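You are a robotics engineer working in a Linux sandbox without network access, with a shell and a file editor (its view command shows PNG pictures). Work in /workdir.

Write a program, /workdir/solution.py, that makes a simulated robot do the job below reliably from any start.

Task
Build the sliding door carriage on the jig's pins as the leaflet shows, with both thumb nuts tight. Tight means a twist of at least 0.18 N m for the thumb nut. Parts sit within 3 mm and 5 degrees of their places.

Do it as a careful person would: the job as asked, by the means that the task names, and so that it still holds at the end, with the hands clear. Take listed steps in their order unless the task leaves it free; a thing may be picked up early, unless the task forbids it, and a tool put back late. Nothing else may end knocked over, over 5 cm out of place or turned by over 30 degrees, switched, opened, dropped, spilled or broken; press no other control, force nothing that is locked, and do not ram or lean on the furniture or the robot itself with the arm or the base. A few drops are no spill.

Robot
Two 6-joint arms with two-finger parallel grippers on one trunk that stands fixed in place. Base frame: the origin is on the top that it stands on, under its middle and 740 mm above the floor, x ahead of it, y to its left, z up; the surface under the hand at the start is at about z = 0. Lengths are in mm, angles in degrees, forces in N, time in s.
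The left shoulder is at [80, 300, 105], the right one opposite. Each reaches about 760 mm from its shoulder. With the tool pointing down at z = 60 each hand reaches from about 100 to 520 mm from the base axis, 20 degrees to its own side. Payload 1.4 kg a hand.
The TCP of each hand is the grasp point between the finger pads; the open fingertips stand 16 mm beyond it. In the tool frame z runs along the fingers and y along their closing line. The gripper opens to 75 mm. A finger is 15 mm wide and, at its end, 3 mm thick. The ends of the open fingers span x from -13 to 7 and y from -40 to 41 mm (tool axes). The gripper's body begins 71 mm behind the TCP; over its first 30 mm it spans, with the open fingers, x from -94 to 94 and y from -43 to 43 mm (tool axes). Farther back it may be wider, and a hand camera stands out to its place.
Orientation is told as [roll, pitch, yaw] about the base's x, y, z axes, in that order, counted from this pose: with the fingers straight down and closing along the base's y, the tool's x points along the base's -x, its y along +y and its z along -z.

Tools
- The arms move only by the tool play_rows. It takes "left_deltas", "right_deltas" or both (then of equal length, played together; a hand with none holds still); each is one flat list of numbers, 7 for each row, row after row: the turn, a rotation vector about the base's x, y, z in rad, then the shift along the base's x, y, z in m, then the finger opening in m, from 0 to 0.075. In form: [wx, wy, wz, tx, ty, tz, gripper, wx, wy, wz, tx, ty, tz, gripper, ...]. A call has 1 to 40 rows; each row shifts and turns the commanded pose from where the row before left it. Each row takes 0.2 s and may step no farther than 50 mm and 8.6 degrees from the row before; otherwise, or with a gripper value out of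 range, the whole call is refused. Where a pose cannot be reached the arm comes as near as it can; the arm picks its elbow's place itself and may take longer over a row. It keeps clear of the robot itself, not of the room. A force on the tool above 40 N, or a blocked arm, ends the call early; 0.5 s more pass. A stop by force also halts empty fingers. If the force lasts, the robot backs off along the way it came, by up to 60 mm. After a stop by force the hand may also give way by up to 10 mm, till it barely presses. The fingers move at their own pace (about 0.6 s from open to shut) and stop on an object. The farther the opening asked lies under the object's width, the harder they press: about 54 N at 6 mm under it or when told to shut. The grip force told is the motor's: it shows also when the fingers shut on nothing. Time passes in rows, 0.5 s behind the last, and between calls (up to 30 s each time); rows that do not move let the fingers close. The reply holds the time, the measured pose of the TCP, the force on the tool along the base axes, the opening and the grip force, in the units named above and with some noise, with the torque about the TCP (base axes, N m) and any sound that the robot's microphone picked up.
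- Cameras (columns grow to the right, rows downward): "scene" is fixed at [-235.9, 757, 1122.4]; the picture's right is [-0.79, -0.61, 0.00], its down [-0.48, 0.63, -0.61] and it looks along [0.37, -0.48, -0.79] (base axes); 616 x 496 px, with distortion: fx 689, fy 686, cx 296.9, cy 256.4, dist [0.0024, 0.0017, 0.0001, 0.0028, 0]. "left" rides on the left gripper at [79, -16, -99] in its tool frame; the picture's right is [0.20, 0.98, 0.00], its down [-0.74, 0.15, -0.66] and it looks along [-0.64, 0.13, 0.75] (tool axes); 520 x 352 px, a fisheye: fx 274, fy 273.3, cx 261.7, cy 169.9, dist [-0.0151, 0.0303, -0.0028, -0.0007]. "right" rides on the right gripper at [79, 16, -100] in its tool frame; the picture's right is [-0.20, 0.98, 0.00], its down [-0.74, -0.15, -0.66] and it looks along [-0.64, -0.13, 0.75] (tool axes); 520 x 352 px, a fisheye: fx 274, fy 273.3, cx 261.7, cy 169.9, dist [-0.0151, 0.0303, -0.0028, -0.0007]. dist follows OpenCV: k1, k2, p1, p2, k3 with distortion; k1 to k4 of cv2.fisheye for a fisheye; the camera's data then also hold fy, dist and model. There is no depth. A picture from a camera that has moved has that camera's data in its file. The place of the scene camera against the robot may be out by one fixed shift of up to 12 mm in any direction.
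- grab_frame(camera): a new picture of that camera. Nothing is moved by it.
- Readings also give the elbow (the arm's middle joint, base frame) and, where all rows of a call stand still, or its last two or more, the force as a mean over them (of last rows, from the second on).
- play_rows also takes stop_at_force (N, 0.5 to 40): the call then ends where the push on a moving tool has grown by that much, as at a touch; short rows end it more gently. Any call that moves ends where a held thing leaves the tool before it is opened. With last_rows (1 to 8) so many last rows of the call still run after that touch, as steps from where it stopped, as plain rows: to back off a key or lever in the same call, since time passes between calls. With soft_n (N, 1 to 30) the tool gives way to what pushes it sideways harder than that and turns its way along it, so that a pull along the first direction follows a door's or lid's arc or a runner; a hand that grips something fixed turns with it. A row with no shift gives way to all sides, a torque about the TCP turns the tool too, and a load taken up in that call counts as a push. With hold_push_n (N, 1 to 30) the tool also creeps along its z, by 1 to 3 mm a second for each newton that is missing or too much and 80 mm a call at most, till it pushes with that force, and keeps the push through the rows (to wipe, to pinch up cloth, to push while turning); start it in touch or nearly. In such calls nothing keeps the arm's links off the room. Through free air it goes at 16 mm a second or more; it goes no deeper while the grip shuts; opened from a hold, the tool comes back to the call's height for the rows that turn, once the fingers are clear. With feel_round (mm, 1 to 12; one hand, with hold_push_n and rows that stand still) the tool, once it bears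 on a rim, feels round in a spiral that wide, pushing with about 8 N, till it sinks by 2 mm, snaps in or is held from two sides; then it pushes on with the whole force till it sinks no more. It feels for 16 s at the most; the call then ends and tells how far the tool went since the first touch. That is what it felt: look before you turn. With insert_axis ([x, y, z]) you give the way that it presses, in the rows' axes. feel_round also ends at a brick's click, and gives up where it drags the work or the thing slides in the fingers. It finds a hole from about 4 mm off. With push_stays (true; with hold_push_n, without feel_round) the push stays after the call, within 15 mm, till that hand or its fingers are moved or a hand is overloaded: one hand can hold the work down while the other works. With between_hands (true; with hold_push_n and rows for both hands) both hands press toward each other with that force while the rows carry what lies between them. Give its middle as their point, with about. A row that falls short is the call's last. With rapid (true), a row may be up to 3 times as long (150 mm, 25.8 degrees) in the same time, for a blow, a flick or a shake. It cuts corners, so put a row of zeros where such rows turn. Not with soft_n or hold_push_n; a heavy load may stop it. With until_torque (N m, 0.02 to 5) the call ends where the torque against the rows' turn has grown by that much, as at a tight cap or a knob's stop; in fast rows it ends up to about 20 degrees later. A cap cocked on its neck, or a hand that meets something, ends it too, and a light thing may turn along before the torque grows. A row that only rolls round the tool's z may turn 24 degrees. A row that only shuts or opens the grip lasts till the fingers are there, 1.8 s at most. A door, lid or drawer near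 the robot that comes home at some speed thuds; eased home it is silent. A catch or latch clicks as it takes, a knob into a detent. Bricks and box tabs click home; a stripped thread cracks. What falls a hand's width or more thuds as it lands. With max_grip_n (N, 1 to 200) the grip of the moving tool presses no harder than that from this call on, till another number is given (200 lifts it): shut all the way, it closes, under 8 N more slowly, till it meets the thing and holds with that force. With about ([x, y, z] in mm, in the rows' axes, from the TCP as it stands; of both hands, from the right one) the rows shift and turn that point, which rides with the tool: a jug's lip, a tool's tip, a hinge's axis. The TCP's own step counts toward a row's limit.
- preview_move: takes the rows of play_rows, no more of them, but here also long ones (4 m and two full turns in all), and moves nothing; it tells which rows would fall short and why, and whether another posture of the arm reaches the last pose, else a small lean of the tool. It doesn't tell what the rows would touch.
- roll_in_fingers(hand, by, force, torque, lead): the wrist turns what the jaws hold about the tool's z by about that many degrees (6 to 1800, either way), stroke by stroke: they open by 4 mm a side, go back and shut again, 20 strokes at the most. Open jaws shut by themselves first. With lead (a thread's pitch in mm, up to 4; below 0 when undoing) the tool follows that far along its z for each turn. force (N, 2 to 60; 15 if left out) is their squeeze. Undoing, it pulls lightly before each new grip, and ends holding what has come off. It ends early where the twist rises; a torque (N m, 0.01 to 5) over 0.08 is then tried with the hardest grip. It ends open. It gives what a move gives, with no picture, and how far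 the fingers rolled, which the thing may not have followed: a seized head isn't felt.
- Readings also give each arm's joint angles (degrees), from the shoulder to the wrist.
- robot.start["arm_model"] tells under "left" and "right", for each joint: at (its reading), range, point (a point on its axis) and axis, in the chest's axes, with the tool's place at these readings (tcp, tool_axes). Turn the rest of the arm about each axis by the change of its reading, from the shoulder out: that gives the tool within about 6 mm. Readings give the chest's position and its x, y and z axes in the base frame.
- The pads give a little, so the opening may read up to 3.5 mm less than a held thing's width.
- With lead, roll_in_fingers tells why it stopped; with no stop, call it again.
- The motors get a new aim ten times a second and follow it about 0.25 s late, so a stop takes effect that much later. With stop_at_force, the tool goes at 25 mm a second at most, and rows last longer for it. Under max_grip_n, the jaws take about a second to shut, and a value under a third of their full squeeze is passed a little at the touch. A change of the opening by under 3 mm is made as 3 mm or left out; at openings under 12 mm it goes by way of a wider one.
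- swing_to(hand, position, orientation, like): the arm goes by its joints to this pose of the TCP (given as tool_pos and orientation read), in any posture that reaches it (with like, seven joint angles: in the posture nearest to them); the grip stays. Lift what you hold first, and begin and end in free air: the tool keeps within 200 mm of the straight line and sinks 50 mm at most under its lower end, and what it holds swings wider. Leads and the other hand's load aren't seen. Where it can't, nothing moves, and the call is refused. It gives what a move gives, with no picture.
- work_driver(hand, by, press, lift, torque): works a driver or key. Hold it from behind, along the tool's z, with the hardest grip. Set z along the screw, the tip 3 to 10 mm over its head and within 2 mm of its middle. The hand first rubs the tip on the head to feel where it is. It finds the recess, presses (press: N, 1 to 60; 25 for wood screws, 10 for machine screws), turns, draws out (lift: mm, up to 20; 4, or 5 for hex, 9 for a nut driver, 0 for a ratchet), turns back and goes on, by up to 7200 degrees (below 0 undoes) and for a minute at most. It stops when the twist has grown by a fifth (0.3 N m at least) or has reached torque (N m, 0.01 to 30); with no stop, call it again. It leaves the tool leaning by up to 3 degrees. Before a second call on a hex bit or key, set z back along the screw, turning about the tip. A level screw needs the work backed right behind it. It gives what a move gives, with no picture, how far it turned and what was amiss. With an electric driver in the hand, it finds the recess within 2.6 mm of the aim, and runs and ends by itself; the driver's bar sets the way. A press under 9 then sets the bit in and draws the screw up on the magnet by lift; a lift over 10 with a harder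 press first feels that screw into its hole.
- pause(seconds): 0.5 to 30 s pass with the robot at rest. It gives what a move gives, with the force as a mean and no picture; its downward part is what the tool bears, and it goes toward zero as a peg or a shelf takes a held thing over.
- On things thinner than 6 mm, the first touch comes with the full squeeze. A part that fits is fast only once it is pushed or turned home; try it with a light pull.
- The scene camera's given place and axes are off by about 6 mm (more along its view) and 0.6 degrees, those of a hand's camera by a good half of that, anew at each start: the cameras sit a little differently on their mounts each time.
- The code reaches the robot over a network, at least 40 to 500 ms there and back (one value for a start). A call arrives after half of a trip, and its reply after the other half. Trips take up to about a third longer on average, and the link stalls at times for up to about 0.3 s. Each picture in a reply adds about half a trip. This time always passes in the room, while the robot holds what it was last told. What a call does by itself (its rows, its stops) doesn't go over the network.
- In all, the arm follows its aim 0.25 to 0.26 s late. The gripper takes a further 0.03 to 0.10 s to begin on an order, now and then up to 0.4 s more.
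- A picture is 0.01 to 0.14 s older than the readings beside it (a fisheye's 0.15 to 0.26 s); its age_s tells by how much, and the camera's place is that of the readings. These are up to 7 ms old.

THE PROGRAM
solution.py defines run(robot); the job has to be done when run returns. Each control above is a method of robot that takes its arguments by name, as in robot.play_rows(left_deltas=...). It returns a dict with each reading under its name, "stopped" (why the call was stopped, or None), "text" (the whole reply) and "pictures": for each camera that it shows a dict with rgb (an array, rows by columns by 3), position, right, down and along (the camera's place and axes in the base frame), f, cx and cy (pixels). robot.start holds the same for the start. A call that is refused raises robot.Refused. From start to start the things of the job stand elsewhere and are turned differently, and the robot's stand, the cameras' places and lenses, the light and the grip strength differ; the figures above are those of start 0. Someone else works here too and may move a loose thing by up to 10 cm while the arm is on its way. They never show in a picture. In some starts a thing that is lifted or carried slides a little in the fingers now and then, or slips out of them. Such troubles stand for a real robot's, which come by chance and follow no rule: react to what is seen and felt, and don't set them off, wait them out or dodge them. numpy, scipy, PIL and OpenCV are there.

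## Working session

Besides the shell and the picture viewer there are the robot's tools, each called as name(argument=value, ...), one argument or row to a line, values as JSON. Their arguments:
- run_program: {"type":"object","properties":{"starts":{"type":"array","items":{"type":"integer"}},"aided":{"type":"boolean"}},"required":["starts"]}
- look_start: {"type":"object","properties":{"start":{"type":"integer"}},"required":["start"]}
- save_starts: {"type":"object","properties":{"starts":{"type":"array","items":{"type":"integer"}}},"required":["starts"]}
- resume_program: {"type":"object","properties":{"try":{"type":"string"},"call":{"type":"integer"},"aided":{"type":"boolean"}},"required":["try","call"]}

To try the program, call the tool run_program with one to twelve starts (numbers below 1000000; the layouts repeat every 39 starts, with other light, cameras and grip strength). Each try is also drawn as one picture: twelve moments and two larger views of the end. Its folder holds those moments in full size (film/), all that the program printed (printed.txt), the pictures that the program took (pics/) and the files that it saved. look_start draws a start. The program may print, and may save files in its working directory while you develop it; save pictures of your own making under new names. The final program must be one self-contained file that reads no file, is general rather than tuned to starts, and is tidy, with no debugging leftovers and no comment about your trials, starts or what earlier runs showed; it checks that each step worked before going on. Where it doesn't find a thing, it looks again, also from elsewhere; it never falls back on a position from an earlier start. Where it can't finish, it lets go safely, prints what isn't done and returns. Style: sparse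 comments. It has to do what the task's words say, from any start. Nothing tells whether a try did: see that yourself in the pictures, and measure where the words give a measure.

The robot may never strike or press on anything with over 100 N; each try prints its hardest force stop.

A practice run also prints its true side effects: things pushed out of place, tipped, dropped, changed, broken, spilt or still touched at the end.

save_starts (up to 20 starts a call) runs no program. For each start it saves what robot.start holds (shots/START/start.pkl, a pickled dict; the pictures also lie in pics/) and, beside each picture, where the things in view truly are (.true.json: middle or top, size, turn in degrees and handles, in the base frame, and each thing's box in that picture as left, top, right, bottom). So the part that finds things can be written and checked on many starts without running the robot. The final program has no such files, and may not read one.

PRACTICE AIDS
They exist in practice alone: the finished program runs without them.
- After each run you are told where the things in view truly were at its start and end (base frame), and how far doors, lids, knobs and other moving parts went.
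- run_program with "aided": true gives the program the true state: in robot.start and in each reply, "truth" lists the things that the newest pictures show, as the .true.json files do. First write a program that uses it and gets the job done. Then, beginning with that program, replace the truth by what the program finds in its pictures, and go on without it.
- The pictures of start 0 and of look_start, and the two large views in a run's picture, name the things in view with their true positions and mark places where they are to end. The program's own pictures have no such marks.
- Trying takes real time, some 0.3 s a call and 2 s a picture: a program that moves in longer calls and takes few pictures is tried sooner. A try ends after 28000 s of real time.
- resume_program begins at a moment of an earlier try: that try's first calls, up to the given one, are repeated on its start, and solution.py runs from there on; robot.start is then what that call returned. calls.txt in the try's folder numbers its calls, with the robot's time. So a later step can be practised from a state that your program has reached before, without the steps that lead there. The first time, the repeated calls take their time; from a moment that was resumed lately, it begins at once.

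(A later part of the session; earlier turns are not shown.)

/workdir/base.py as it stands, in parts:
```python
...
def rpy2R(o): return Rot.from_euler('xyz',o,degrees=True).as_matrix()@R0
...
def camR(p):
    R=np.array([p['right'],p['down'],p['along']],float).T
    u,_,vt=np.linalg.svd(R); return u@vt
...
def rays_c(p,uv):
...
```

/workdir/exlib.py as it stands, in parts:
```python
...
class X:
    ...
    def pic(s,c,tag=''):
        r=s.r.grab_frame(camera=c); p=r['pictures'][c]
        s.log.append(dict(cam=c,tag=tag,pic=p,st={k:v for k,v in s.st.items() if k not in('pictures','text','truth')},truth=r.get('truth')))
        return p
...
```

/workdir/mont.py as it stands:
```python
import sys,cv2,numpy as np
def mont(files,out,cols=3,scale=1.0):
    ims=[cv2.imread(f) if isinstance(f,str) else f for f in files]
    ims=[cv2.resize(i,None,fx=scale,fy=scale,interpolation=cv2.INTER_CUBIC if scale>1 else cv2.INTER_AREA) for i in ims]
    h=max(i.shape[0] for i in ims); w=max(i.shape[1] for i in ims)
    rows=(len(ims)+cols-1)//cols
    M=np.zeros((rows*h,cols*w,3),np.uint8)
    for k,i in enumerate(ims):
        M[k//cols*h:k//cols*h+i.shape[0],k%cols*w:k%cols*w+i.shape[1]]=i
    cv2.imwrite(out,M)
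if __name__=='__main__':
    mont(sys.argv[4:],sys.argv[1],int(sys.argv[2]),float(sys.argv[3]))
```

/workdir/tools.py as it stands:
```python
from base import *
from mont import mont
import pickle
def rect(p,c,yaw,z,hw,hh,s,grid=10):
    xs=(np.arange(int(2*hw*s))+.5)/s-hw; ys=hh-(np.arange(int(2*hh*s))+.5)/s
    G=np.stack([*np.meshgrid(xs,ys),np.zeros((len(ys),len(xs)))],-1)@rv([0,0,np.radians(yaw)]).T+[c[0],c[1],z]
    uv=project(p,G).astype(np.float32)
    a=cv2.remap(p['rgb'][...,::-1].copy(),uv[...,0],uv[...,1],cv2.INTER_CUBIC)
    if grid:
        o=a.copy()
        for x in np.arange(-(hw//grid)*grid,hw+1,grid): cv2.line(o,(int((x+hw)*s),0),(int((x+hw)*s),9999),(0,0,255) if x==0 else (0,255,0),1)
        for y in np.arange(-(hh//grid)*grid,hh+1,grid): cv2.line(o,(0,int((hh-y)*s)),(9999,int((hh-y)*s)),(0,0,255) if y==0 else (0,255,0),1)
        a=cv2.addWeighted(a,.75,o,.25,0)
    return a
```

View /workdir/v/a.png

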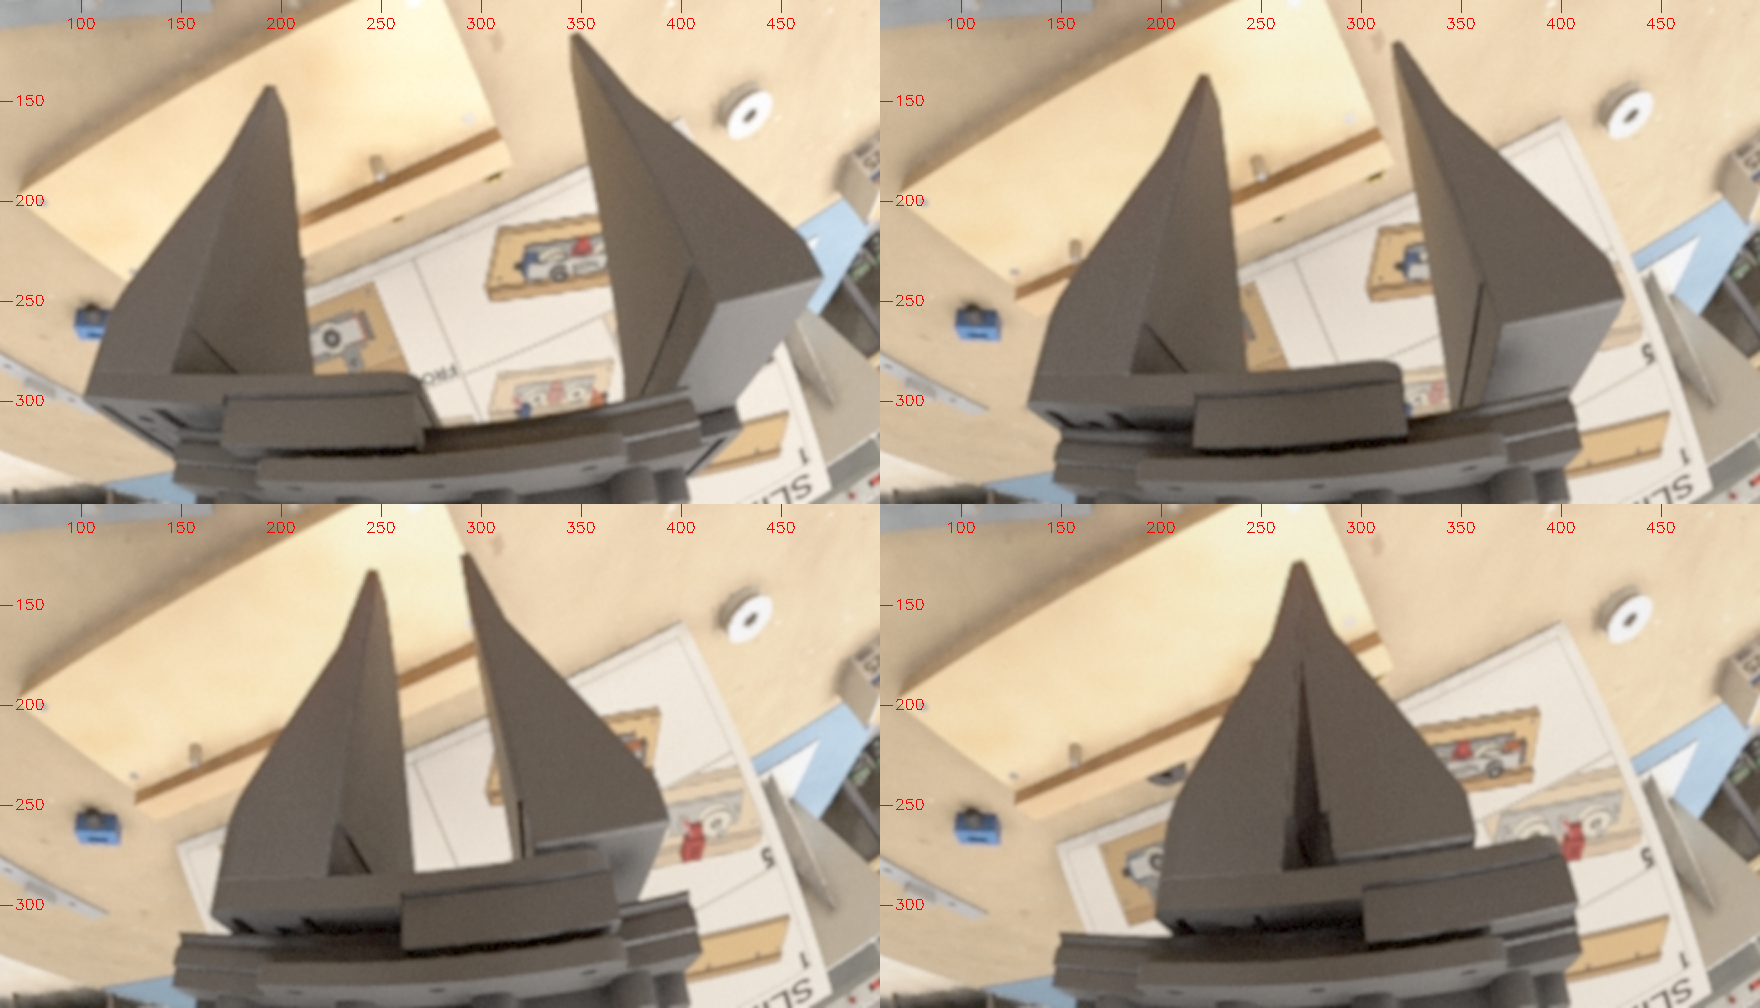

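```bash
cd /workdir; python3 - <<'E'
from tools import *
L=pickle.load(open('runs/005_start4/log.pkl','rb'))
l=L[22]; p=l['pic']; Rt=rpy2R(l['st']['right_orientation']); tp=np.array(l['st']['right_tool_pos'])
Rc=Rt.T@camR(p); c=(p['position']-tp)@Rt; print(c,Rc)
W=[74.2,44.9,20.1,0]; off=[(0,0),(880,0),(0,504),(880,504)]
pts={'Ltip':(-1,[(269,87),(1204,75),(372,571),None]),'Rtip':(1,[(575,35),(1397,42),(466,554),None]),
'L_innerknee':(-1,[(286,113),(1219,103),(385,600),None]),
'L_outerknee':(-1,[(226,157),(1165,150),(341,645),(1272,640)]),'R_outerknee':(1,[(637,97),(1446,108),(506,620),(1333,634)]),
'L_shoulder':(-1,[(120,308),(1053,310),(237,808),(1178,798)]),'R_shoulder':(1,[(805,240),(1612,262),(654,775),(1466,792)]),
'R_corner':(1,[(822,276),(1623,297),(668,820),(1476,838)]),'R_incorner':(1,[(712,302),(1503,323),(536,846),(1336,852)]),
'L_base':(-1,[(86,395),(1029,405),(213,912),(1157,915)]),'L_inbase':(-1,[(173,372),(1131,375),(329,876),(1283,870)]),
'L_backin':(-1,[(312,372),(1247,372),(414,872),None]),'R_backin':(1,[(626,400),(1450,410),None,None]),
'L_rack':(-1,[(410,374),(1395,362),(606,848),(1550,838)])}
for k,(sg,P) in pts.items():
    A=np.zeros((3,3));b=np.zeros(3);D=[]
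    for w,o,q in zip(W,off,P):
        if q is None: continue
        uv=((q[0]-o[0]-.5)/2+60,(q[1]-o[1]-.5)/2+100); d=Rc@rays_c(p,uv); cc=c-[0,sg*w/2,0]
        M=np.eye(3)-np.outer(d,d); A+=M;b+=M@cc;D.append((M,cc))
    X=np.linalg.solve(A,b); print(k,X.round(1),[round(np.linalg.norm(M@(X-cc)),2) for M,cc in D])
# fingertip pixels across starts
for h in('left','right'):
  out=[]
  for s in range(0,14):
    p=pickle.load(open(f'shots/{s}/start.pkl','rb'))['pictures'][h]
    out.append(cv2.resize(p['rgb'][100:170,160:370,::-1],None,fx=1,fy=1))
  globals()[h]=out
mont(left+right,'v/a.png',7,1.2)
E
```

```text
[ 79.04397317  17.31464302 -98.77349565] [[-2.04298373e-01 -7.39101979e-01 -6.41864814e-01]
 [ 9.78908659e-01 -1.54174294e-01 -1.34045235e-01]
 [ 1.14044193e-04 -6.55712247e-01  7.55010885e-01]]
Ltip [ 9.2  4.9 12.5] [np.float64(0.15), np.float64(0.22), np.float64(0.08)]
Rtip [ 8.3  7.9 13.9] [np.float64(0.26), np.float64(0.16), np.float64(0.15)]
L_innerknee [-1.   5.8 14. ] [np.float64(0.06), np.float64(0.17), np.float64(0.13)]
L_outerknee [  9.8   0.  -14.5] [np.float64(0.65), np.float64(0.27), np.float64(0.28), np.float64(0.68)]
R_outerknee [ 11.2  12.9 -17.2] [np.float64(0.13), np.float64(0.2), np.float64(0.54), np.float64(0.7)]
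L_shoulder [  9.8 -14.9 -52.1] [np.float64(0.9), np.float64(1.19), np.float64(0.47), np.float64(1.01)]
R_shoulder [ 11.2  29.9 -57.4] [np.float64(0.37), np.float64(0.73), np.float64(0.63), np.float64(0.25)]
R_corner [ 10.1  30.1 -64. ] [np.float64(0.21), np.float64(0.25), np.float64(0.37), np.float64(0.51)]
R_incorner [ 10.4  10.8 -63.8] [np.float64(0.55), np.float64(0.48), np.float64(0.68), np.float64(0.52)]
L_base [  8.7 -16.4 -70.7] [np.float64(0.68), np.float64(0.22), np.float64(0.35), np.float64(0.47)]
L_inbase [ 10.7   2.6 -65.8] [np.float64(0.33), np.float64(0.3), np.float64(0.34), np.float64(0.31)]
L_backin [-46.2   3.9 -38.8] [np.float64(0.5), np.float64(0.32), np.float64(0.23)]
R_backin [-57.8   8.9 -51.5] [np.float64(0.04), np.float64(0.04)]
L_rack [  8.9  40.7 -66.1] [np.float64(0.12), np.float64(0.12), np.float64(0.5), np.float64(0.29)]
```

View /workdir/v/a.png

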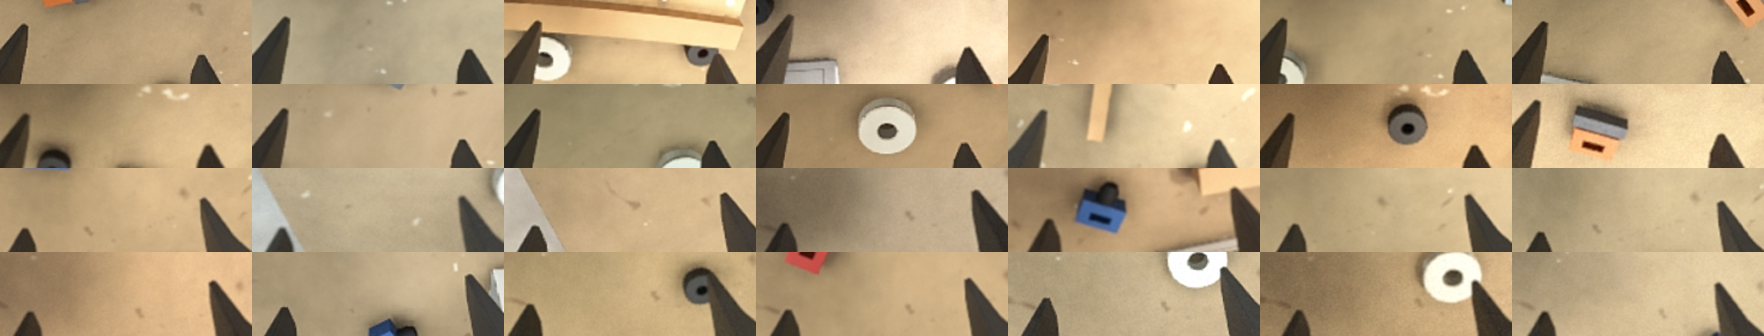

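```bash
cd /workdir
mkdir -p src; cat > src/a_geom.py <<'E'
"""Builds the sliding door carriage on the jig, guided by the hand cameras."""
import cv2
import numpy as np
from scipy import ndimage
from scipy.spatial.transform import Rotation

# ---------------------------------------------------------------- geometry

EX, EY, EZ = np.eye(3)
DOWN = np.diag([-1.0, 1.0, -1.0])
norm = np.linalg.norm
rad, deg = np.radians, np.degrees


def rot(v):
    return cv2.Rodrigues(np.asarray(v, float))[0]


def rotvec(R):
    return Rotation.from_matrix(R[:3, :3]).as_rotvec()


def pose(R=None, t=(0, 0, 0)):
    T = np.eye(4)
    if R is not None:
        T[:3, :3] = R
    T[:3, 3] = t
    return T


def shift(x=0.0, y=0.0, z=0.0):
    return pose(None, (x, y, z))


def flat(x, y, yaw=0.0, z=0.0):
    return pose(rot(EZ * yaw), (x, y, z))


def inv(T):
    return pose(T[:3, :3].T, -T[:3, :3].T @ T[:3, 3])


def apply(T, P):
    return np.asarray(P, float) @ T[:3, :3].T + T[:3, 3]


def nudge(v):
    return pose(rot(v[:3]), v[3:6])


def twist(T):
    return np.r_[rotvec(T), T[:3, 3]]


def heading(T):
    return np.arctan2(T[1, 0], T[0, 0])


def lean(T):
    return np.arccos(np.clip(T[2, 2], -1, 1))


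def wrap(a, period=2 * np.pi):
    return (a + period / 2) % period - period / 2


def unit(v):
    return v / (norm(v, axis=-1, keepdims=True) + 1e-12)


def orthonormal(R):
    u, _, vt = np.linalg.svd(np.asarray(R, float))
    return u @ vt


def turn_onto(a, b):
    c = np.cross(a, b)
    return rot(unit(c) * np.arctan2(norm(c), a @ b))


class Picture:
    """One camera picture with its lens; T is the camera's pose as read."""

    def __init__(self, data):
        self.rgb = np.asarray(data["rgb"], np.float32)
        self.h, self.w = self.rgb.shape[:2]
        self.f = np.array([data["f"], data.get("fy", data["f"])])
        self.c = np.array([data["cx"], data["cy"]])
        self.k = np.r_[data.get("dist", []), np.zeros(5)]
        self.fisheye = data.get("model") == "fisheye"
        axes = np.array([data["right"], data["down"], data["along"]], float).T
        self.T = pose(orthonormal(axes), data["position"])
        self.hidden = np.zeros((self.h, self.w), bool)
        self.smooth = cv2.GaussianBlur(16 * np.sqrt(self.rgb + 12), (0, 0), 0.6)

    def _radial(self, t2):
        k = self.k
        if self.fisheye:
            return 1 + t2 * (k[0] + t2 * (k[1] + t2 * (k[2] + t2 * k[3])))
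        return 1 + t2 * (k[0] + t2 * (k[1] + t2 * k[4]))

    def _tangential(self, p):
        a, b = p[..., 0], p[..., 1]
        r2, k = a * a + b * b, self.k
        return np.stack([2 * k[2] * a * b + k[3] * (r2 + 2 * a * a),
                         k[2] * (r2 + 2 * b * b) + 2 * k[3] * a * b], -1)

    def project(self, X):
        """Pixels of points given in the camera's frame."""
        if self.fisheye:
            r = np.hypot(X[..., 0], X[..., 1]) + 1e-9
            t = np.minimum(np.arctan2(r, X[..., 2]), 1.7)
            p = X[..., :2] * (t * self._radial(t * t) / r)[..., None]
        else:
            p = np.clip(X[..., :2] / np.maximum(X[..., 2:], 1e-3), -3, 3)
            p = p * self._radial((p * p).sum(-1, keepdims=True)) + self._tangential(p)
        return p * self.f + self.c

    def rays(self, uv):
        d = (np.asarray(uv, float) - self.c) / self.f
        if self.fisheye:
            r = t = norm(d, axis=-1, keepdims=True) + 1e-9
            for _ in range(6):
                t = r / self._radial(t * t)
            return np.concatenate([d / r * np.sin(t), np.cos(t)], -1)
        p = d
        for _ in range(4):
            p = (d - self._tangential(p)) / self._radial((p * p).sum(-1, keepdims=True))
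        return unit(np.concatenate([p, np.ones_like(p[..., :1])], -1))

    def clear(self, uv, border=3):
        u, v = np.round(uv[..., 0]).astype(int), np.round(uv[..., 1]).astype(int)
        inside = (u >= border) & (v >= border) & (u < self.w - border) & (v < self.h - border)
        return inside & ~self.hidden[np.clip(v, 0, self.h - 1), np.clip(u, 0, self.w - 1)]

    def sample(self, image, uv):
        m = uv.reshape(len(uv), -1, 2).astype(np.float32)
        out = cv2.remap(image, m, None, cv2.INTER_LINEAR, borderMode=cv2.BORDER_REPLICATE)
        return out.reshape(uv.shape[:-1] + image.shape[2:])


E
cat > core0.py <<'E'
# offline dimension fitting version of the shapes (fixed sample counts)
exec(open('/workdir/src/a_geom.py').read())
class Shape:
    def __init__(s,boxes=(),cyls=(),slots=(),bores=(),hidden=(),counts=None,step=2.0):
        s.boxes=np.array(list(boxes)+list(hidden),float).reshape(-1,6); s.cyls=np.array(cyls,float).reshape(-1,5)
        P,T,A,B=[],[],[],[]; s.counts=[]
        def cnt(L):
            n=counts[len(s.counts)] if counts else max(1,int(L/step)); s.counts.append(n); return n
        def seg(p,q,a,b):
            L=norm(q-p); n=cnt(L-2); m=min(1.2,L/3)/L; t=m+(1-2*m)*(np.arange(n)+.5)/n
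            P.append(p+np.outer(t,q-p)); T.append(np.tile((q-p)/L,(n,1))); A.append(np.tile(a,(n,1))); B.append(np.tile(b,(n,1)))
        def ring(x,y,r,z,up,out):
            n=cnt(max(2*np.pi*r,16*step)); a=np.arange(n)*2*np.pi/n; e=np.c_[np.cos(a),np.sin(a),0*a]
            P.append(e*r+[x,y,z]); T.append(np.cross(EZ,e)); A.append(np.tile(EZ*up,(n,1))); B.append(e*out)
        I=np.eye(3)
        for b in boxes:
            b=np.reshape(b,(3,2))
            for k in range(3):
                i,j=(k+1)%3,(k+2)%3
                for si in(0,1):
                    for sj in (0,1):
                        p=I[i]*b[i,si]+I[j]*b[j,sj]; seg(p+I[k]*b[k,0],p+I[k]*b[k,1],I[i]*(2*si-1),I[j]*(2*sj-1))
        for x,y,r,z0,z1 in cyls: ring(x,y,r,z1,1,1); ring(x,y,r,z0,-1,1)
        n0=sum(len(p) for p in P)
        for x0,x1,y0,y1,z in slots:
            c=np.array([[x0,y0,z],[x1,y0,z],[x1,y1,z],[x0,y1,z]],float)
            for k in range(4): seg(c[k],c[(k+1)%4],EZ,EZ)
        for x,y,r,z in bores: ring(x,y,r,z,1,0)
        s.P,s.T,s.A,s.B=[np.vstack(v) for v in (P,T,A,B)]
        ins=np.array([s.inside(s.P+.1*(a*s.A+b*s.B)) for a,b in((1,1),(1,-1),(-1,1),(-1,-1))])
        n=ins.sum(0); s.keep=(n==1)|(n==3); s.keep[n0:]=~ins[0,n0:]
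        s.concave=(n==3)
        s.out=np.where(s.concave[:,None],(~ins[1])[:,None]*(s.A-s.B)+(~ins[2])[:,None]*(s.B-s.A),s.A+s.B)
        s.side=[cnt(c[4]-c[3]-2) for c in s.cyls]
    def inside(s,P):
        m=np.zeros(len(P),bool)
        for b in s.boxes: m|=((P>b[::2])&(P<b[1::2])).all(1)
        for x,y,r,z0,z1 in s.cyls: m|=(np.hypot(P[:,0]-x,P[:,1]-y)<r)&(P[:,2]>z0)&(P[:,2]<z1)
        return m
    def blocks(s,P,C):
        D=C-P; D=np.where(np.abs(D)<1e-9,1e-9,D); m=np.zeros(len(P),bool)
        for b in s.boxes:
            t0,t1=(b[::2]-P)/D,(b[1::2]-P)/D
            m|=np.maximum(np.minimum(t0,t1).max(1),0)<np.minimum(np.maximum(t0,t1).min(1),1)
        for x,y,r,z0,z1 in s.cyls:
            o=P[:,:2]-[x,y]; a=(D[:,:2]**2).sum(1); b=(o*D[:,:2]).sum(1); q=b*b-a*((o*o).sum(1)-r*r); w=np.sqrt(np.maximum(q,0))
            t0,t1=(z0-P[:,2])/D[:,2],(z1-P[:,2])/D[:,2]
            m|=(q>0)&(np.maximum(np.maximum((-b-w)/a,np.minimum(t0,t1)),0)<np.minimum(np.minimum((-b+w)/a,np.maximum(t0,t1)),1))
        return m
    def allpts(s,C):
        P,T,O,K=[s.P],[s.T],[s.out],[s.keep]
        for (x,y,r,z0,z1),n in zip(s.cyls,s.side):
            d=C[:2]-[x,y]; a=np.arctan2(d[1],d[0]); b=np.arccos(min(1,r/norm(d)))
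            for g in(a-b,a+b):
                e=np.array([np.cos(g),np.sin(g),0]); z=z0+(z1-z0)*(np.arange(n)+1)/(n+1)
                P.append(e*r+np.c_[0*z+x,0*z+y,z]); T.append(np.tile(EZ,(n,1))); O.append(np.tile(e,(n,1))); K.append(np.ones(n,bool))
        return np.vstack(P),np.vstack(T),np.vstack(O),np.concatenate(K)
def normals(pic,Tco,P,T):
    uv=pic.project(apply(Tco,P)); d=pic.project(apply(Tco,P+.1*T))-uv; L=norm(d,axis=1)
    t=d/(L[:,None]+1e-12); return uv,np.c_[-t[:,1],t[:,0]],L*10
def search(pic,uv,n,R):
    s=np.arange(-R-1,R+1.01,.5); t=np.c_[n[:,1],-n[:,0]]
    G=uv[:,None,None]+s[None,:,None,None]*n[:,None,None]+np.array([-1.,0,1])[None,None,:,None]*t[:,None,None]
    v=pic.sample(pic.smooth,G).mean(2); g=norm(v[:,2:]-v[:,:-2],axis=2); s=s[1:-1]
    pk=(g[:,1:-1]>=g[:,:-2])&(g[:,1:-1]>g[:,2:])
    sc=np.where(pk,np.sqrt(g[:,1:-1])*np.exp(-.5*(s[1:-1]/(R*.8))**2),0); i=sc.argmax(1)+1; r=np.arange(len(uv))
    a,b,c=g[r,i-1],g[r,i],g[r,i+1]
    return s[i]+.25*(a-c)/np.minimum(a-2*b+c,-1e-6), np.where(sc.max(1)>0,b,0)
def coarse(pic,uv,n,R):
    gx=cv2.Sobel(pic.smooth,-1,1,0)/8; gy=cv2.Sobel(pic.smooth,-1,0,1)/8
    ang=np.arctan2(n[:,1],n[:,0])%np.pi; b=np.round(ang/np.pi*8).astype(int)%8
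    S=np.zeros((2*R+1,2*R+1)); U=np.round(uv).astype(int)
    for k in range(8):
        a=k*np.pi/8; g=norm(gx*np.cos(a)+gy*np.sin(a),axis=2); o=norm(-gx*np.sin(a)+gy*np.cos(a),axis=2)
        g=np.maximum(g-.5*o,0); g=g/(g+6); g[pic.hidden]=.15; g=cv2.GaussianBlur(g.astype(np.float32),(0,0),1.); g=np.pad(g,R,constant_values=.15)
        for u,v in U[b==k]: S+=g[v:v+2*R+1,u:u+2*R+1]
    i=np.unravel_index(S.argmax(),S.shape); return np.array([i[1]-R,i[0]-R],float),S.max()/len(uv)
E
cat > ba.py <<'E'
from core0 import *
import pickle,sys
from mont import mont
D0=dict(f_hx=85,f_hy=25,f_t=6,f_lx=60,f_lw=12,f_ly=51,f_lt=4,f_py=39,f_px=60,f_pr=4.5,f_sx=43,f_sr=4,f_sh=44,f_cx=5,f_cy=8,f_ch=20,f_ex=74,f_ew=2.5,f_ey=8,f_eh=20,
 j_hx=125,j_y0=-60,j_y1=60,j_t=16,j_fy=40,j_fh=28,j_fx=125,j_px=60,j_py=25,j_pr=4,j_ph=30,j_sx=112,j_sy0=-50,j_sy1=24,j_sr=4,
 b_hx=85,b_hy=14,b_t=4,b_px=43,b_pr=4.6,b_gx=18,b_gy=4,b_gh=17,
 k_hx=13,k_hy=18,k_h=18,k_sx=5.5,k_sy=8.5,k_nx=8,k_ny=36,k_nh=10,
 u_hx=10,u_hy=17,u_h=18,u_sx=3,u_sy=8.5,
 w_hx=10,w_hy=17,w_h=18,w_sx=3,w_sy=8.5,w_fx=21,w_fx0=10,w_fy=20,w_fh=16,
 e_r=22,e_h=15,e_b=7.5,e_g=3,n_r=14,n_h=16,n_b=4.3,s_r=7,s_h=19,s_fr=11,s_fh=2,s_b=4.5)
def shape(name,D,counts=None):
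    globals().update(D); S=lambda **k:Shape(counts=counts,**k); pm=(-1,1)
    if name=='frame': return S(boxes=[(-f_hx,f_hx,-f_hy,f_hy,0,f_t),(-f_cx,f_cx,-f_cy,f_cy,f_t,f_ch)]+[(s*f_lx-f_lw,s*f_lx+f_lw,f_hy,f_ly,0,f_lt) for s in pm]+[(s*f_ex-f_ew,s*f_ex+f_ew,-f_ey,f_ey,f_t,f_eh) for s in pm],cyls=[(s*f_sx,0,f_sr,f_t,f_sh) for s in pm],bores=[(s*f_px,f_py,f_pr,f_lt) for s in pm])
    if name=='jig': return S(boxes=[(-j_hx,j_hx,j_y0,j_y1,0,j_t),(-j_hx,j_hx,j_fy,j_y1,j_t,j_fh)],cyls=[(s*j_px,j_py,j_pr,j_t,j_ph) for s in pm],bores=[(s*j_sx,y,j_sr,j_t) for s in pm for y in(j_sy0,j_sy1)])
    if name=='bar': return S(boxes=[(-b_hx,b_hx,-b_hy,b_hy,0,b_t),(-b_gx,b_gx,-b_gy,b_gy,b_t,b_gh)],bores=[(s*b_px,0,b_pr,b_t) for s in pm])
    if name=='block': return S(boxes=[(-k_hx,k_hx,-k_hy,k_hy,0,k_h),(-k_nx,k_nx,-k_ny,-k_hy,0,k_nh)],slots=[(-k_sx,k_sx,-k_sy,k_sy,k_h)])
    if name=='buffer': return S(boxes=[(-u_hx,u_hx,-u_hy,u_hy,0,u_h)],slots=[(-u_sx,u_sx,-u_sy,u_sy,u_h)],hidden=[(10,25,-8,8,1,17)])
    if name=='wiper': return S(boxes=[(-w_hx,w_hx,-w_hy,w_hy,0,w_h),(-w_fx,-w_hx,-w_fy,w_fy,0,w_fh)],slots=[(-w_sx,w_sx,-w_sy,w_sy,w_h)])
    if name=='wheel': return S(cyls=[(0,0,e_r,0,e_h)],bores=[(0,0,e_b,e_h)])
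    if name=='nut': return S(cyls=[(0,0,n_r,0,n_h)],bores=[(0,0,n_b,n_h)])
    if name=='bush': return S(cyls=[(0,0,s_fr,0,s_fh),(0,0,s_r,s_fh,s_h)],bores=[(0,0,s_b,s_h)])
OFF=dict(frame=(0,13),block=(0,-9),buffer=(7.5,0),wiper=(-5.5,0))
def truth_pose(t):
    n=t['name'].split()[-1]; o=OFF.get(n,(0,0))
    return n,flat(t['centre'][0],t['centre'][1],rad(t['yaw']))@shift(-o[0],-o[1])
def darkmask(pic):
    g=pic.rgb.max(2); m=(g<np.percentile(g[:110],60)*.62).astype(np.uint8); m[:112]=0; m[330:,170:370]=1
    m=cv2.morphologyEx(m,cv2.MORPH_CLOSE,np.ones((3,3),np.uint8))
    n,l=cv2.connectedComponents(m); m=ndimage.binary_fill_holes(l==l[345,260]); m[290:]=True
    return cv2.dilate(m.astype(np.uint8),np.ones((9,9),np.uint8))>0
def visible(pic,Twc,objs,SH,k):
    n,To=objs[k]; Tco=inv(Twc)@To; C=inv(Tco)[:3,3]; sh=SH[n]
    P,T,O,K=sh.allpts(C); uv,nn,L=normals(pic,Tco,P,T); dist=norm(P-C,axis=1)
    K=K&pic.clear(uv)&(L>.35*274/dist)&(apply(Tco,P)[:,2]>20)
    idx=np.flatnonzero(K)
    if len(idx)==0: return idx,P,uv,nn
    Q=P[idx]+.15*O[idx]; b=sh.blocks(Q,C)
    for j,(m,Tm) in enumerate(objs):
        if j!=k and norm(Tm[:3,3]-To[:3,3])<220: b|=SH[m].blocks(apply(inv(Tm)@To,Q),apply(inv(Tm),Twc[:3,3]))
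    return idx[~b],P,uv,nn
def draw(pic,Twc,objs,SH,s=2):
    a=cv2.resize(pic.rgb[...,::-1].astype(np.uint8),None,fx=s,fy=s,interpolation=cv2.INTER_CUBIC)
    for k in range(len(objs)):
        idx,P,uv,nn=visible(pic,Twc,objs,SH,k)
        for u,v in uv[idx]: cv2.circle(a,(int(((u+.5)*s-.5)*8),int(((v+.5)*s-.5)*8)),5,(0,255,0),-1,cv2.LINE_AA,3)
    return cv2.rotate(a,cv2.ROTATE_180)
E
cat > ba1.py <<'E'
from ba import *
L=pickle.load(open('runs/005_start4/log.pkl','rb'))
tr=__import__('json').load(open('shots/4/pics/000_scene.true.json'))['things']
objs=[truth_pose(t) for t in tr if t['name'] not in('leaflet','taped screw carton')]+[('jig',flat(386,-133,rad(-89)))]
D=dict(D0); SH={n:shape(n,D) for n,_ in objs}
V=[i for i,l in enumerate(L) if l['cam']!='scene' and not l['tag'].startswith('grip') and i not in(39,71)]
pics={i:Picture(L[i]['pic']) for i in V}; Tw={}
for i in V:
    p=pics[i]; p.hidden=darkmask(p); T=p.T.copy()
    U=[];N=[];dist=[]
    for k in range(len(objs)):
        d=norm(objs[k][1][:3,3]-T[:3,3]); idx,P,uv,nn=visible(p,T,objs,SH,k)
        if len(idx)>20: dist.append((d,k,uv[idx],nn[idx]))
    if not dist: continue
    dist.sort(key=lambda x:x[0]); d,k,uv,nn=dist[0]
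    sh,sc=coarse(p,uv,nn,25); c=uv.mean(0)
    T[:3,:3]=T[:3,:3]@turn_onto(p.rays(c+sh),p.rays(c)); Tw[i]=T
pickle.dump((Tw,objs,D),open('ba_state.pkl','wb'))
mont([draw(pics[i],Tw[i],objs,SH,1.2) for i in (2,4,7,10,13,26,28,42,54)],'v/a.png',3,1)
E
time python3 ba1.py
```

```text
real	0m6.999s
user	0m6.112s
sys	0m1.033s
```

View /workdir/v/a.png

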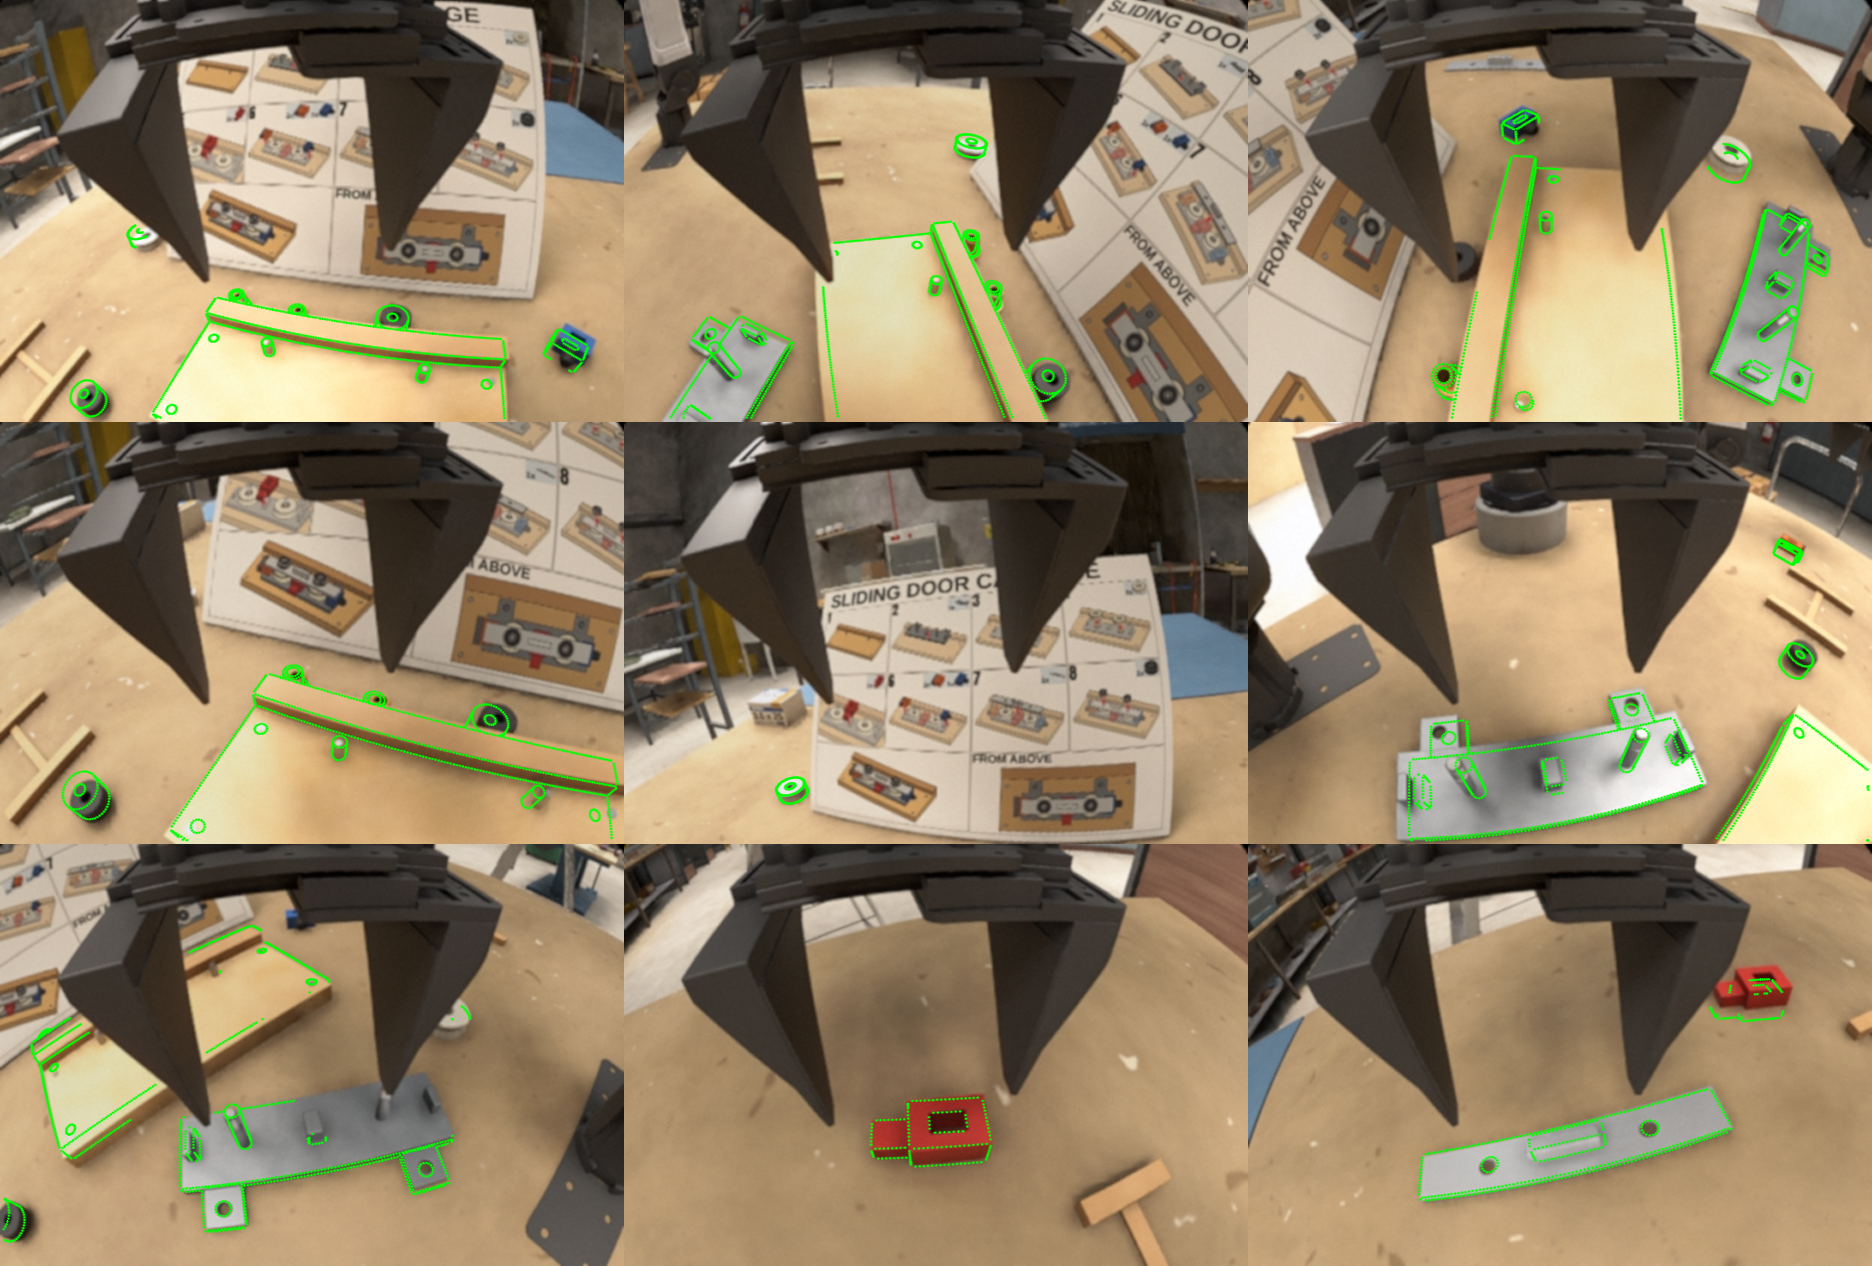

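```bash
cd /workdir; cat > fing.py <<'E'
from ba import *
from base import rpy2R
from scipy.optimize import least_squares
from scipy.sparse import lil_matrix
L=pickle.load(open('runs/005_start4/log.pkl','rb'))
def mount(p,st,h): return inv(pose(rpy2R(st[h+'_orientation']),st[h+'_tool_pos']))@Picture(p).T
cams=[];obs=[]
S=[pickle.load(open(f'shots/{s}/start.pkl','rb')) for s in range(40)]
for h in('left','right'):
    Ms=np.array([mount(d['pictures'][h],d,h) for d in S]); M=pose(orthonormal(Ms[:,:3,:3].mean(0)),Ms[:,:3,3].mean(0)); print(h,M.round(4),Ms[:,:3,3].std(0))
    for s,d in enumerate(S):
        cams.append((M,Ms[s])); obs.append((len(cams)-1,Picture(d['pictures'][h]),75.))
        if s==4 and h=='right':
            for i,w in((16,None),(17,None),(2,75),(42,75),(54,75)): obs.append((len(cams)-1,Picture(L[i]['pic']),w or L[i]['st']['right_gripper_width']))
V0=np.array([[7,0,16],[7,2.7,16],[7.5,6.5,-13.5],[7.5,22.5,-52],[-3,0,16],[-50,1,-38]],float)
SEG=[(1,2,10),(2,3,12),(4,5,20),(0,1,2),(0,4,2)]
def pts(V,w):
    P=[];T=[]
    for sg in(-1,1):
        W=(V+[0,w/2,0])*[1,sg,1]
        for a,b,n in SEG:
            t=(np.arange(n)+1)/(n+1); P.append(W[a]+np.outer(t,W[b]-W[a])); T.append(np.tile(unit(W[b]-W[a]),(n,1)))
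    return np.vstack(P),np.vstack(T)
V=V0.copy(); X=np.zeros((len(cams),6))
for c,p,w in obs:
    if X[c].any(): continue
    Tct=inv(cams[c][0]); uv,n,_=normals(p,Tct,*pts(V,w)); sh,sc=coarse(p,uv,n,22)
    X[c,3:]=-cams[c][0][:3,:3]@np.r_[sh/274*115,0]
for it,R in enumerate([8,6,4,3,2,2,2,2]):
    M=[]
    for c,p,w in obs:
        uv,n,_=normals(p,inv(nudge(X[c])@cams[c][0]),*pts(V,w)); s,g=search(p,uv,n,R); M.append((uv+s[:,None]*n,n,np.minimum(g/15,1)/np.sqrt(1+(s/(R/3))**2)))
    def res(k,x,V):
        c,p,w=obs[k]; uv=p.project(apply(inv(nudge(x)@cams[c][0]),pts(V,w)[0])); return ((uv-M[k][0])*M[k][1]).sum(1)*M[k][2]/.5
    N=len(cams)*6+18; H=np.zeros((N,N)); b=np.zeros(N); tot=[]
    for k,(c,p,w) in enumerate(obs):
        r=res(k,X[c],V); J=[(res(k,X[c]+e*1e-4,V)-r)/1e-4 for e in np.eye(6)]+[(res(k,X[c],V+e.reshape(6,3)*1e-3)-r)/1e-3*(it>=2) for e in np.eye(18)]
        J=np.array(J).T; I=np.r_[c*6:c*6+6,N-18:N]; H[np.ix_(I,I)]+=J.T@J; b[I]+=J.T@r; tot.append(r.std()*.5)
    pv=np.full((6,3),3.); pv[0,1]=pv[4,1]=.05
    pr=np.r_[np.tile([.01]*3+[4]*3,len(cams)),pv.ravel()]; x=np.r_[X.ravel(),(V-V0).ravel()]
    d=-np.linalg.solve(H+np.diag(pr**-2),b+x/pr**2); X+=d[:-18].reshape(-1,6); V+=d[-18:].reshape(6,3); print(R,np.mean(tot).round(3),np.max(tot).round(3))
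print(V.round(2)); print('rot',deg(X[:,:3]).mean(0),deg(X[:,:3]).std(0),'t',X[:,3:].mean(0),X[:,3:].std(0))
G=np.array([twist(c[1]@inv(c[0])) for c in cams]); print('corr with given',[np.corrcoef(G[:,i],X[:,i])[0,1].round(2) for i in range(6)])
C=np.array([(nudge(X[c])@cams[c][0])[:3,3]-cams[c][0][:3,3] for c in range(80)]); print(C.std(0),np.abs(C).max(0), norm(C,axis=1).round(1))
pickle.dump({'left':nudge(X[4])@cams[4][0],'right':nudge(X[44])@cams[44][0]},open('mount4.pkl','wb'))
ims=[]
for k in (0,9,44,46,60):
    c,p,w=obs[k]; uv=p.project(apply(inv(nudge(X[c])@cams[c][0]),pts(V,w)[0])); a=cv2.resize(p.rgb[...,::-1].astype(np.uint8),None,fx=2,fy=2,interpolation=cv2.INTER_CUBIC)
    for u,v in uv: cv2.circle(a,(int((u*2+.5)*8),int((v*2+.5)*8)),8,(0,255,0),-1,cv2.LINE_AA,3)
    ims.append(a[200:600,180:900])
mont(ims[1:],'v/a.png',2,1)
E
time python3 fing.py
```

```text
left [[  0.2029  -0.7383  -0.6432  79.0027]
 [  0.9792   0.153    0.1333 -16.3023]
 [ -0.      -0.6569   0.754  -99.2095]
 [  0.       0.       0.       1.    ]] [0.33665152 0.33684385 0.18709541]
right [[-2.02800e-01 -7.38500e-01 -6.43000e-01  7.88194e+01]
 [ 9.79200e-01 -1.53100e-01 -1.33100e-01  1.65313e+01]
 [-2.00000e-04 -6.56600e-01  7.54200e-01 -9.88347e+01]
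 [ 0.00000e+00  0.00000e+00  0.00000e+00  1.00000e+00]] [1.06048847 0.80797749 0.37817698]
8 1.021 1.643
6 0.513 0.73
4 0.446 0.593
3 0.216 0.328
2 0.186 0.264
2 0.184 0.262
2 0.184 0.262
2 0.183 0.261
[[  5.     0.16  16.06]
 [  5.38   2.79  16.61]
 [  5.65   7.51 -11.03]
 [  5.48  24.42 -51.18]
 [ -6.88  -0.14  15.11]
 [-52.32   2.48 -35.8 ]]
rot [-0.13142908 -0.0013945  -0.1595559 ] [0.18400104 0.22443286 0.1934664 ] t [ 0.30436038  0.19199386 -0.11684804] [3.04190545 2.13488321 2.87841196]
corr with given [np.float64(0.01), np.float64(0.0), np.float64(-0.15), np.float64(0.02), np.float64(-0.11), np.float64(-0.3)]
[2.96087275 2.10874202 2.87667587] [7.82720785 5.57024647 7.29310271] [ 4.3  4.6  1.6  3.4  5.1  4.1  1.4  3.4  1.2  2.6  1.9  3.6  5.3  5.7
  2.3  7.   4.4  5.5  3.6  2.   4.2  2.6  6.7  2.3  4.   8.4  2.   1.1
  3.2  3.4  7.3  2.   5.1  7.6  6.1  5.4  1.4  4.8  2.4 10.2  3.5  1.7
  7.4  8.7  6.4  5.1  4.   3.3  4.2  2.9  1.4  4.9  4.1  5.1  4.2  2.4
  4.3  3.4  5.5  6.1  5.2  5.   4.4  5.7  4.9  3.4  3.   1.6  7.5  2.7
  4.5  2.5  7.5  8.2  3.4  0.9  3.4  4.6  2.   4.4]
real	0m9.592s
user	0m8.377s
sys	0m1.389s
```

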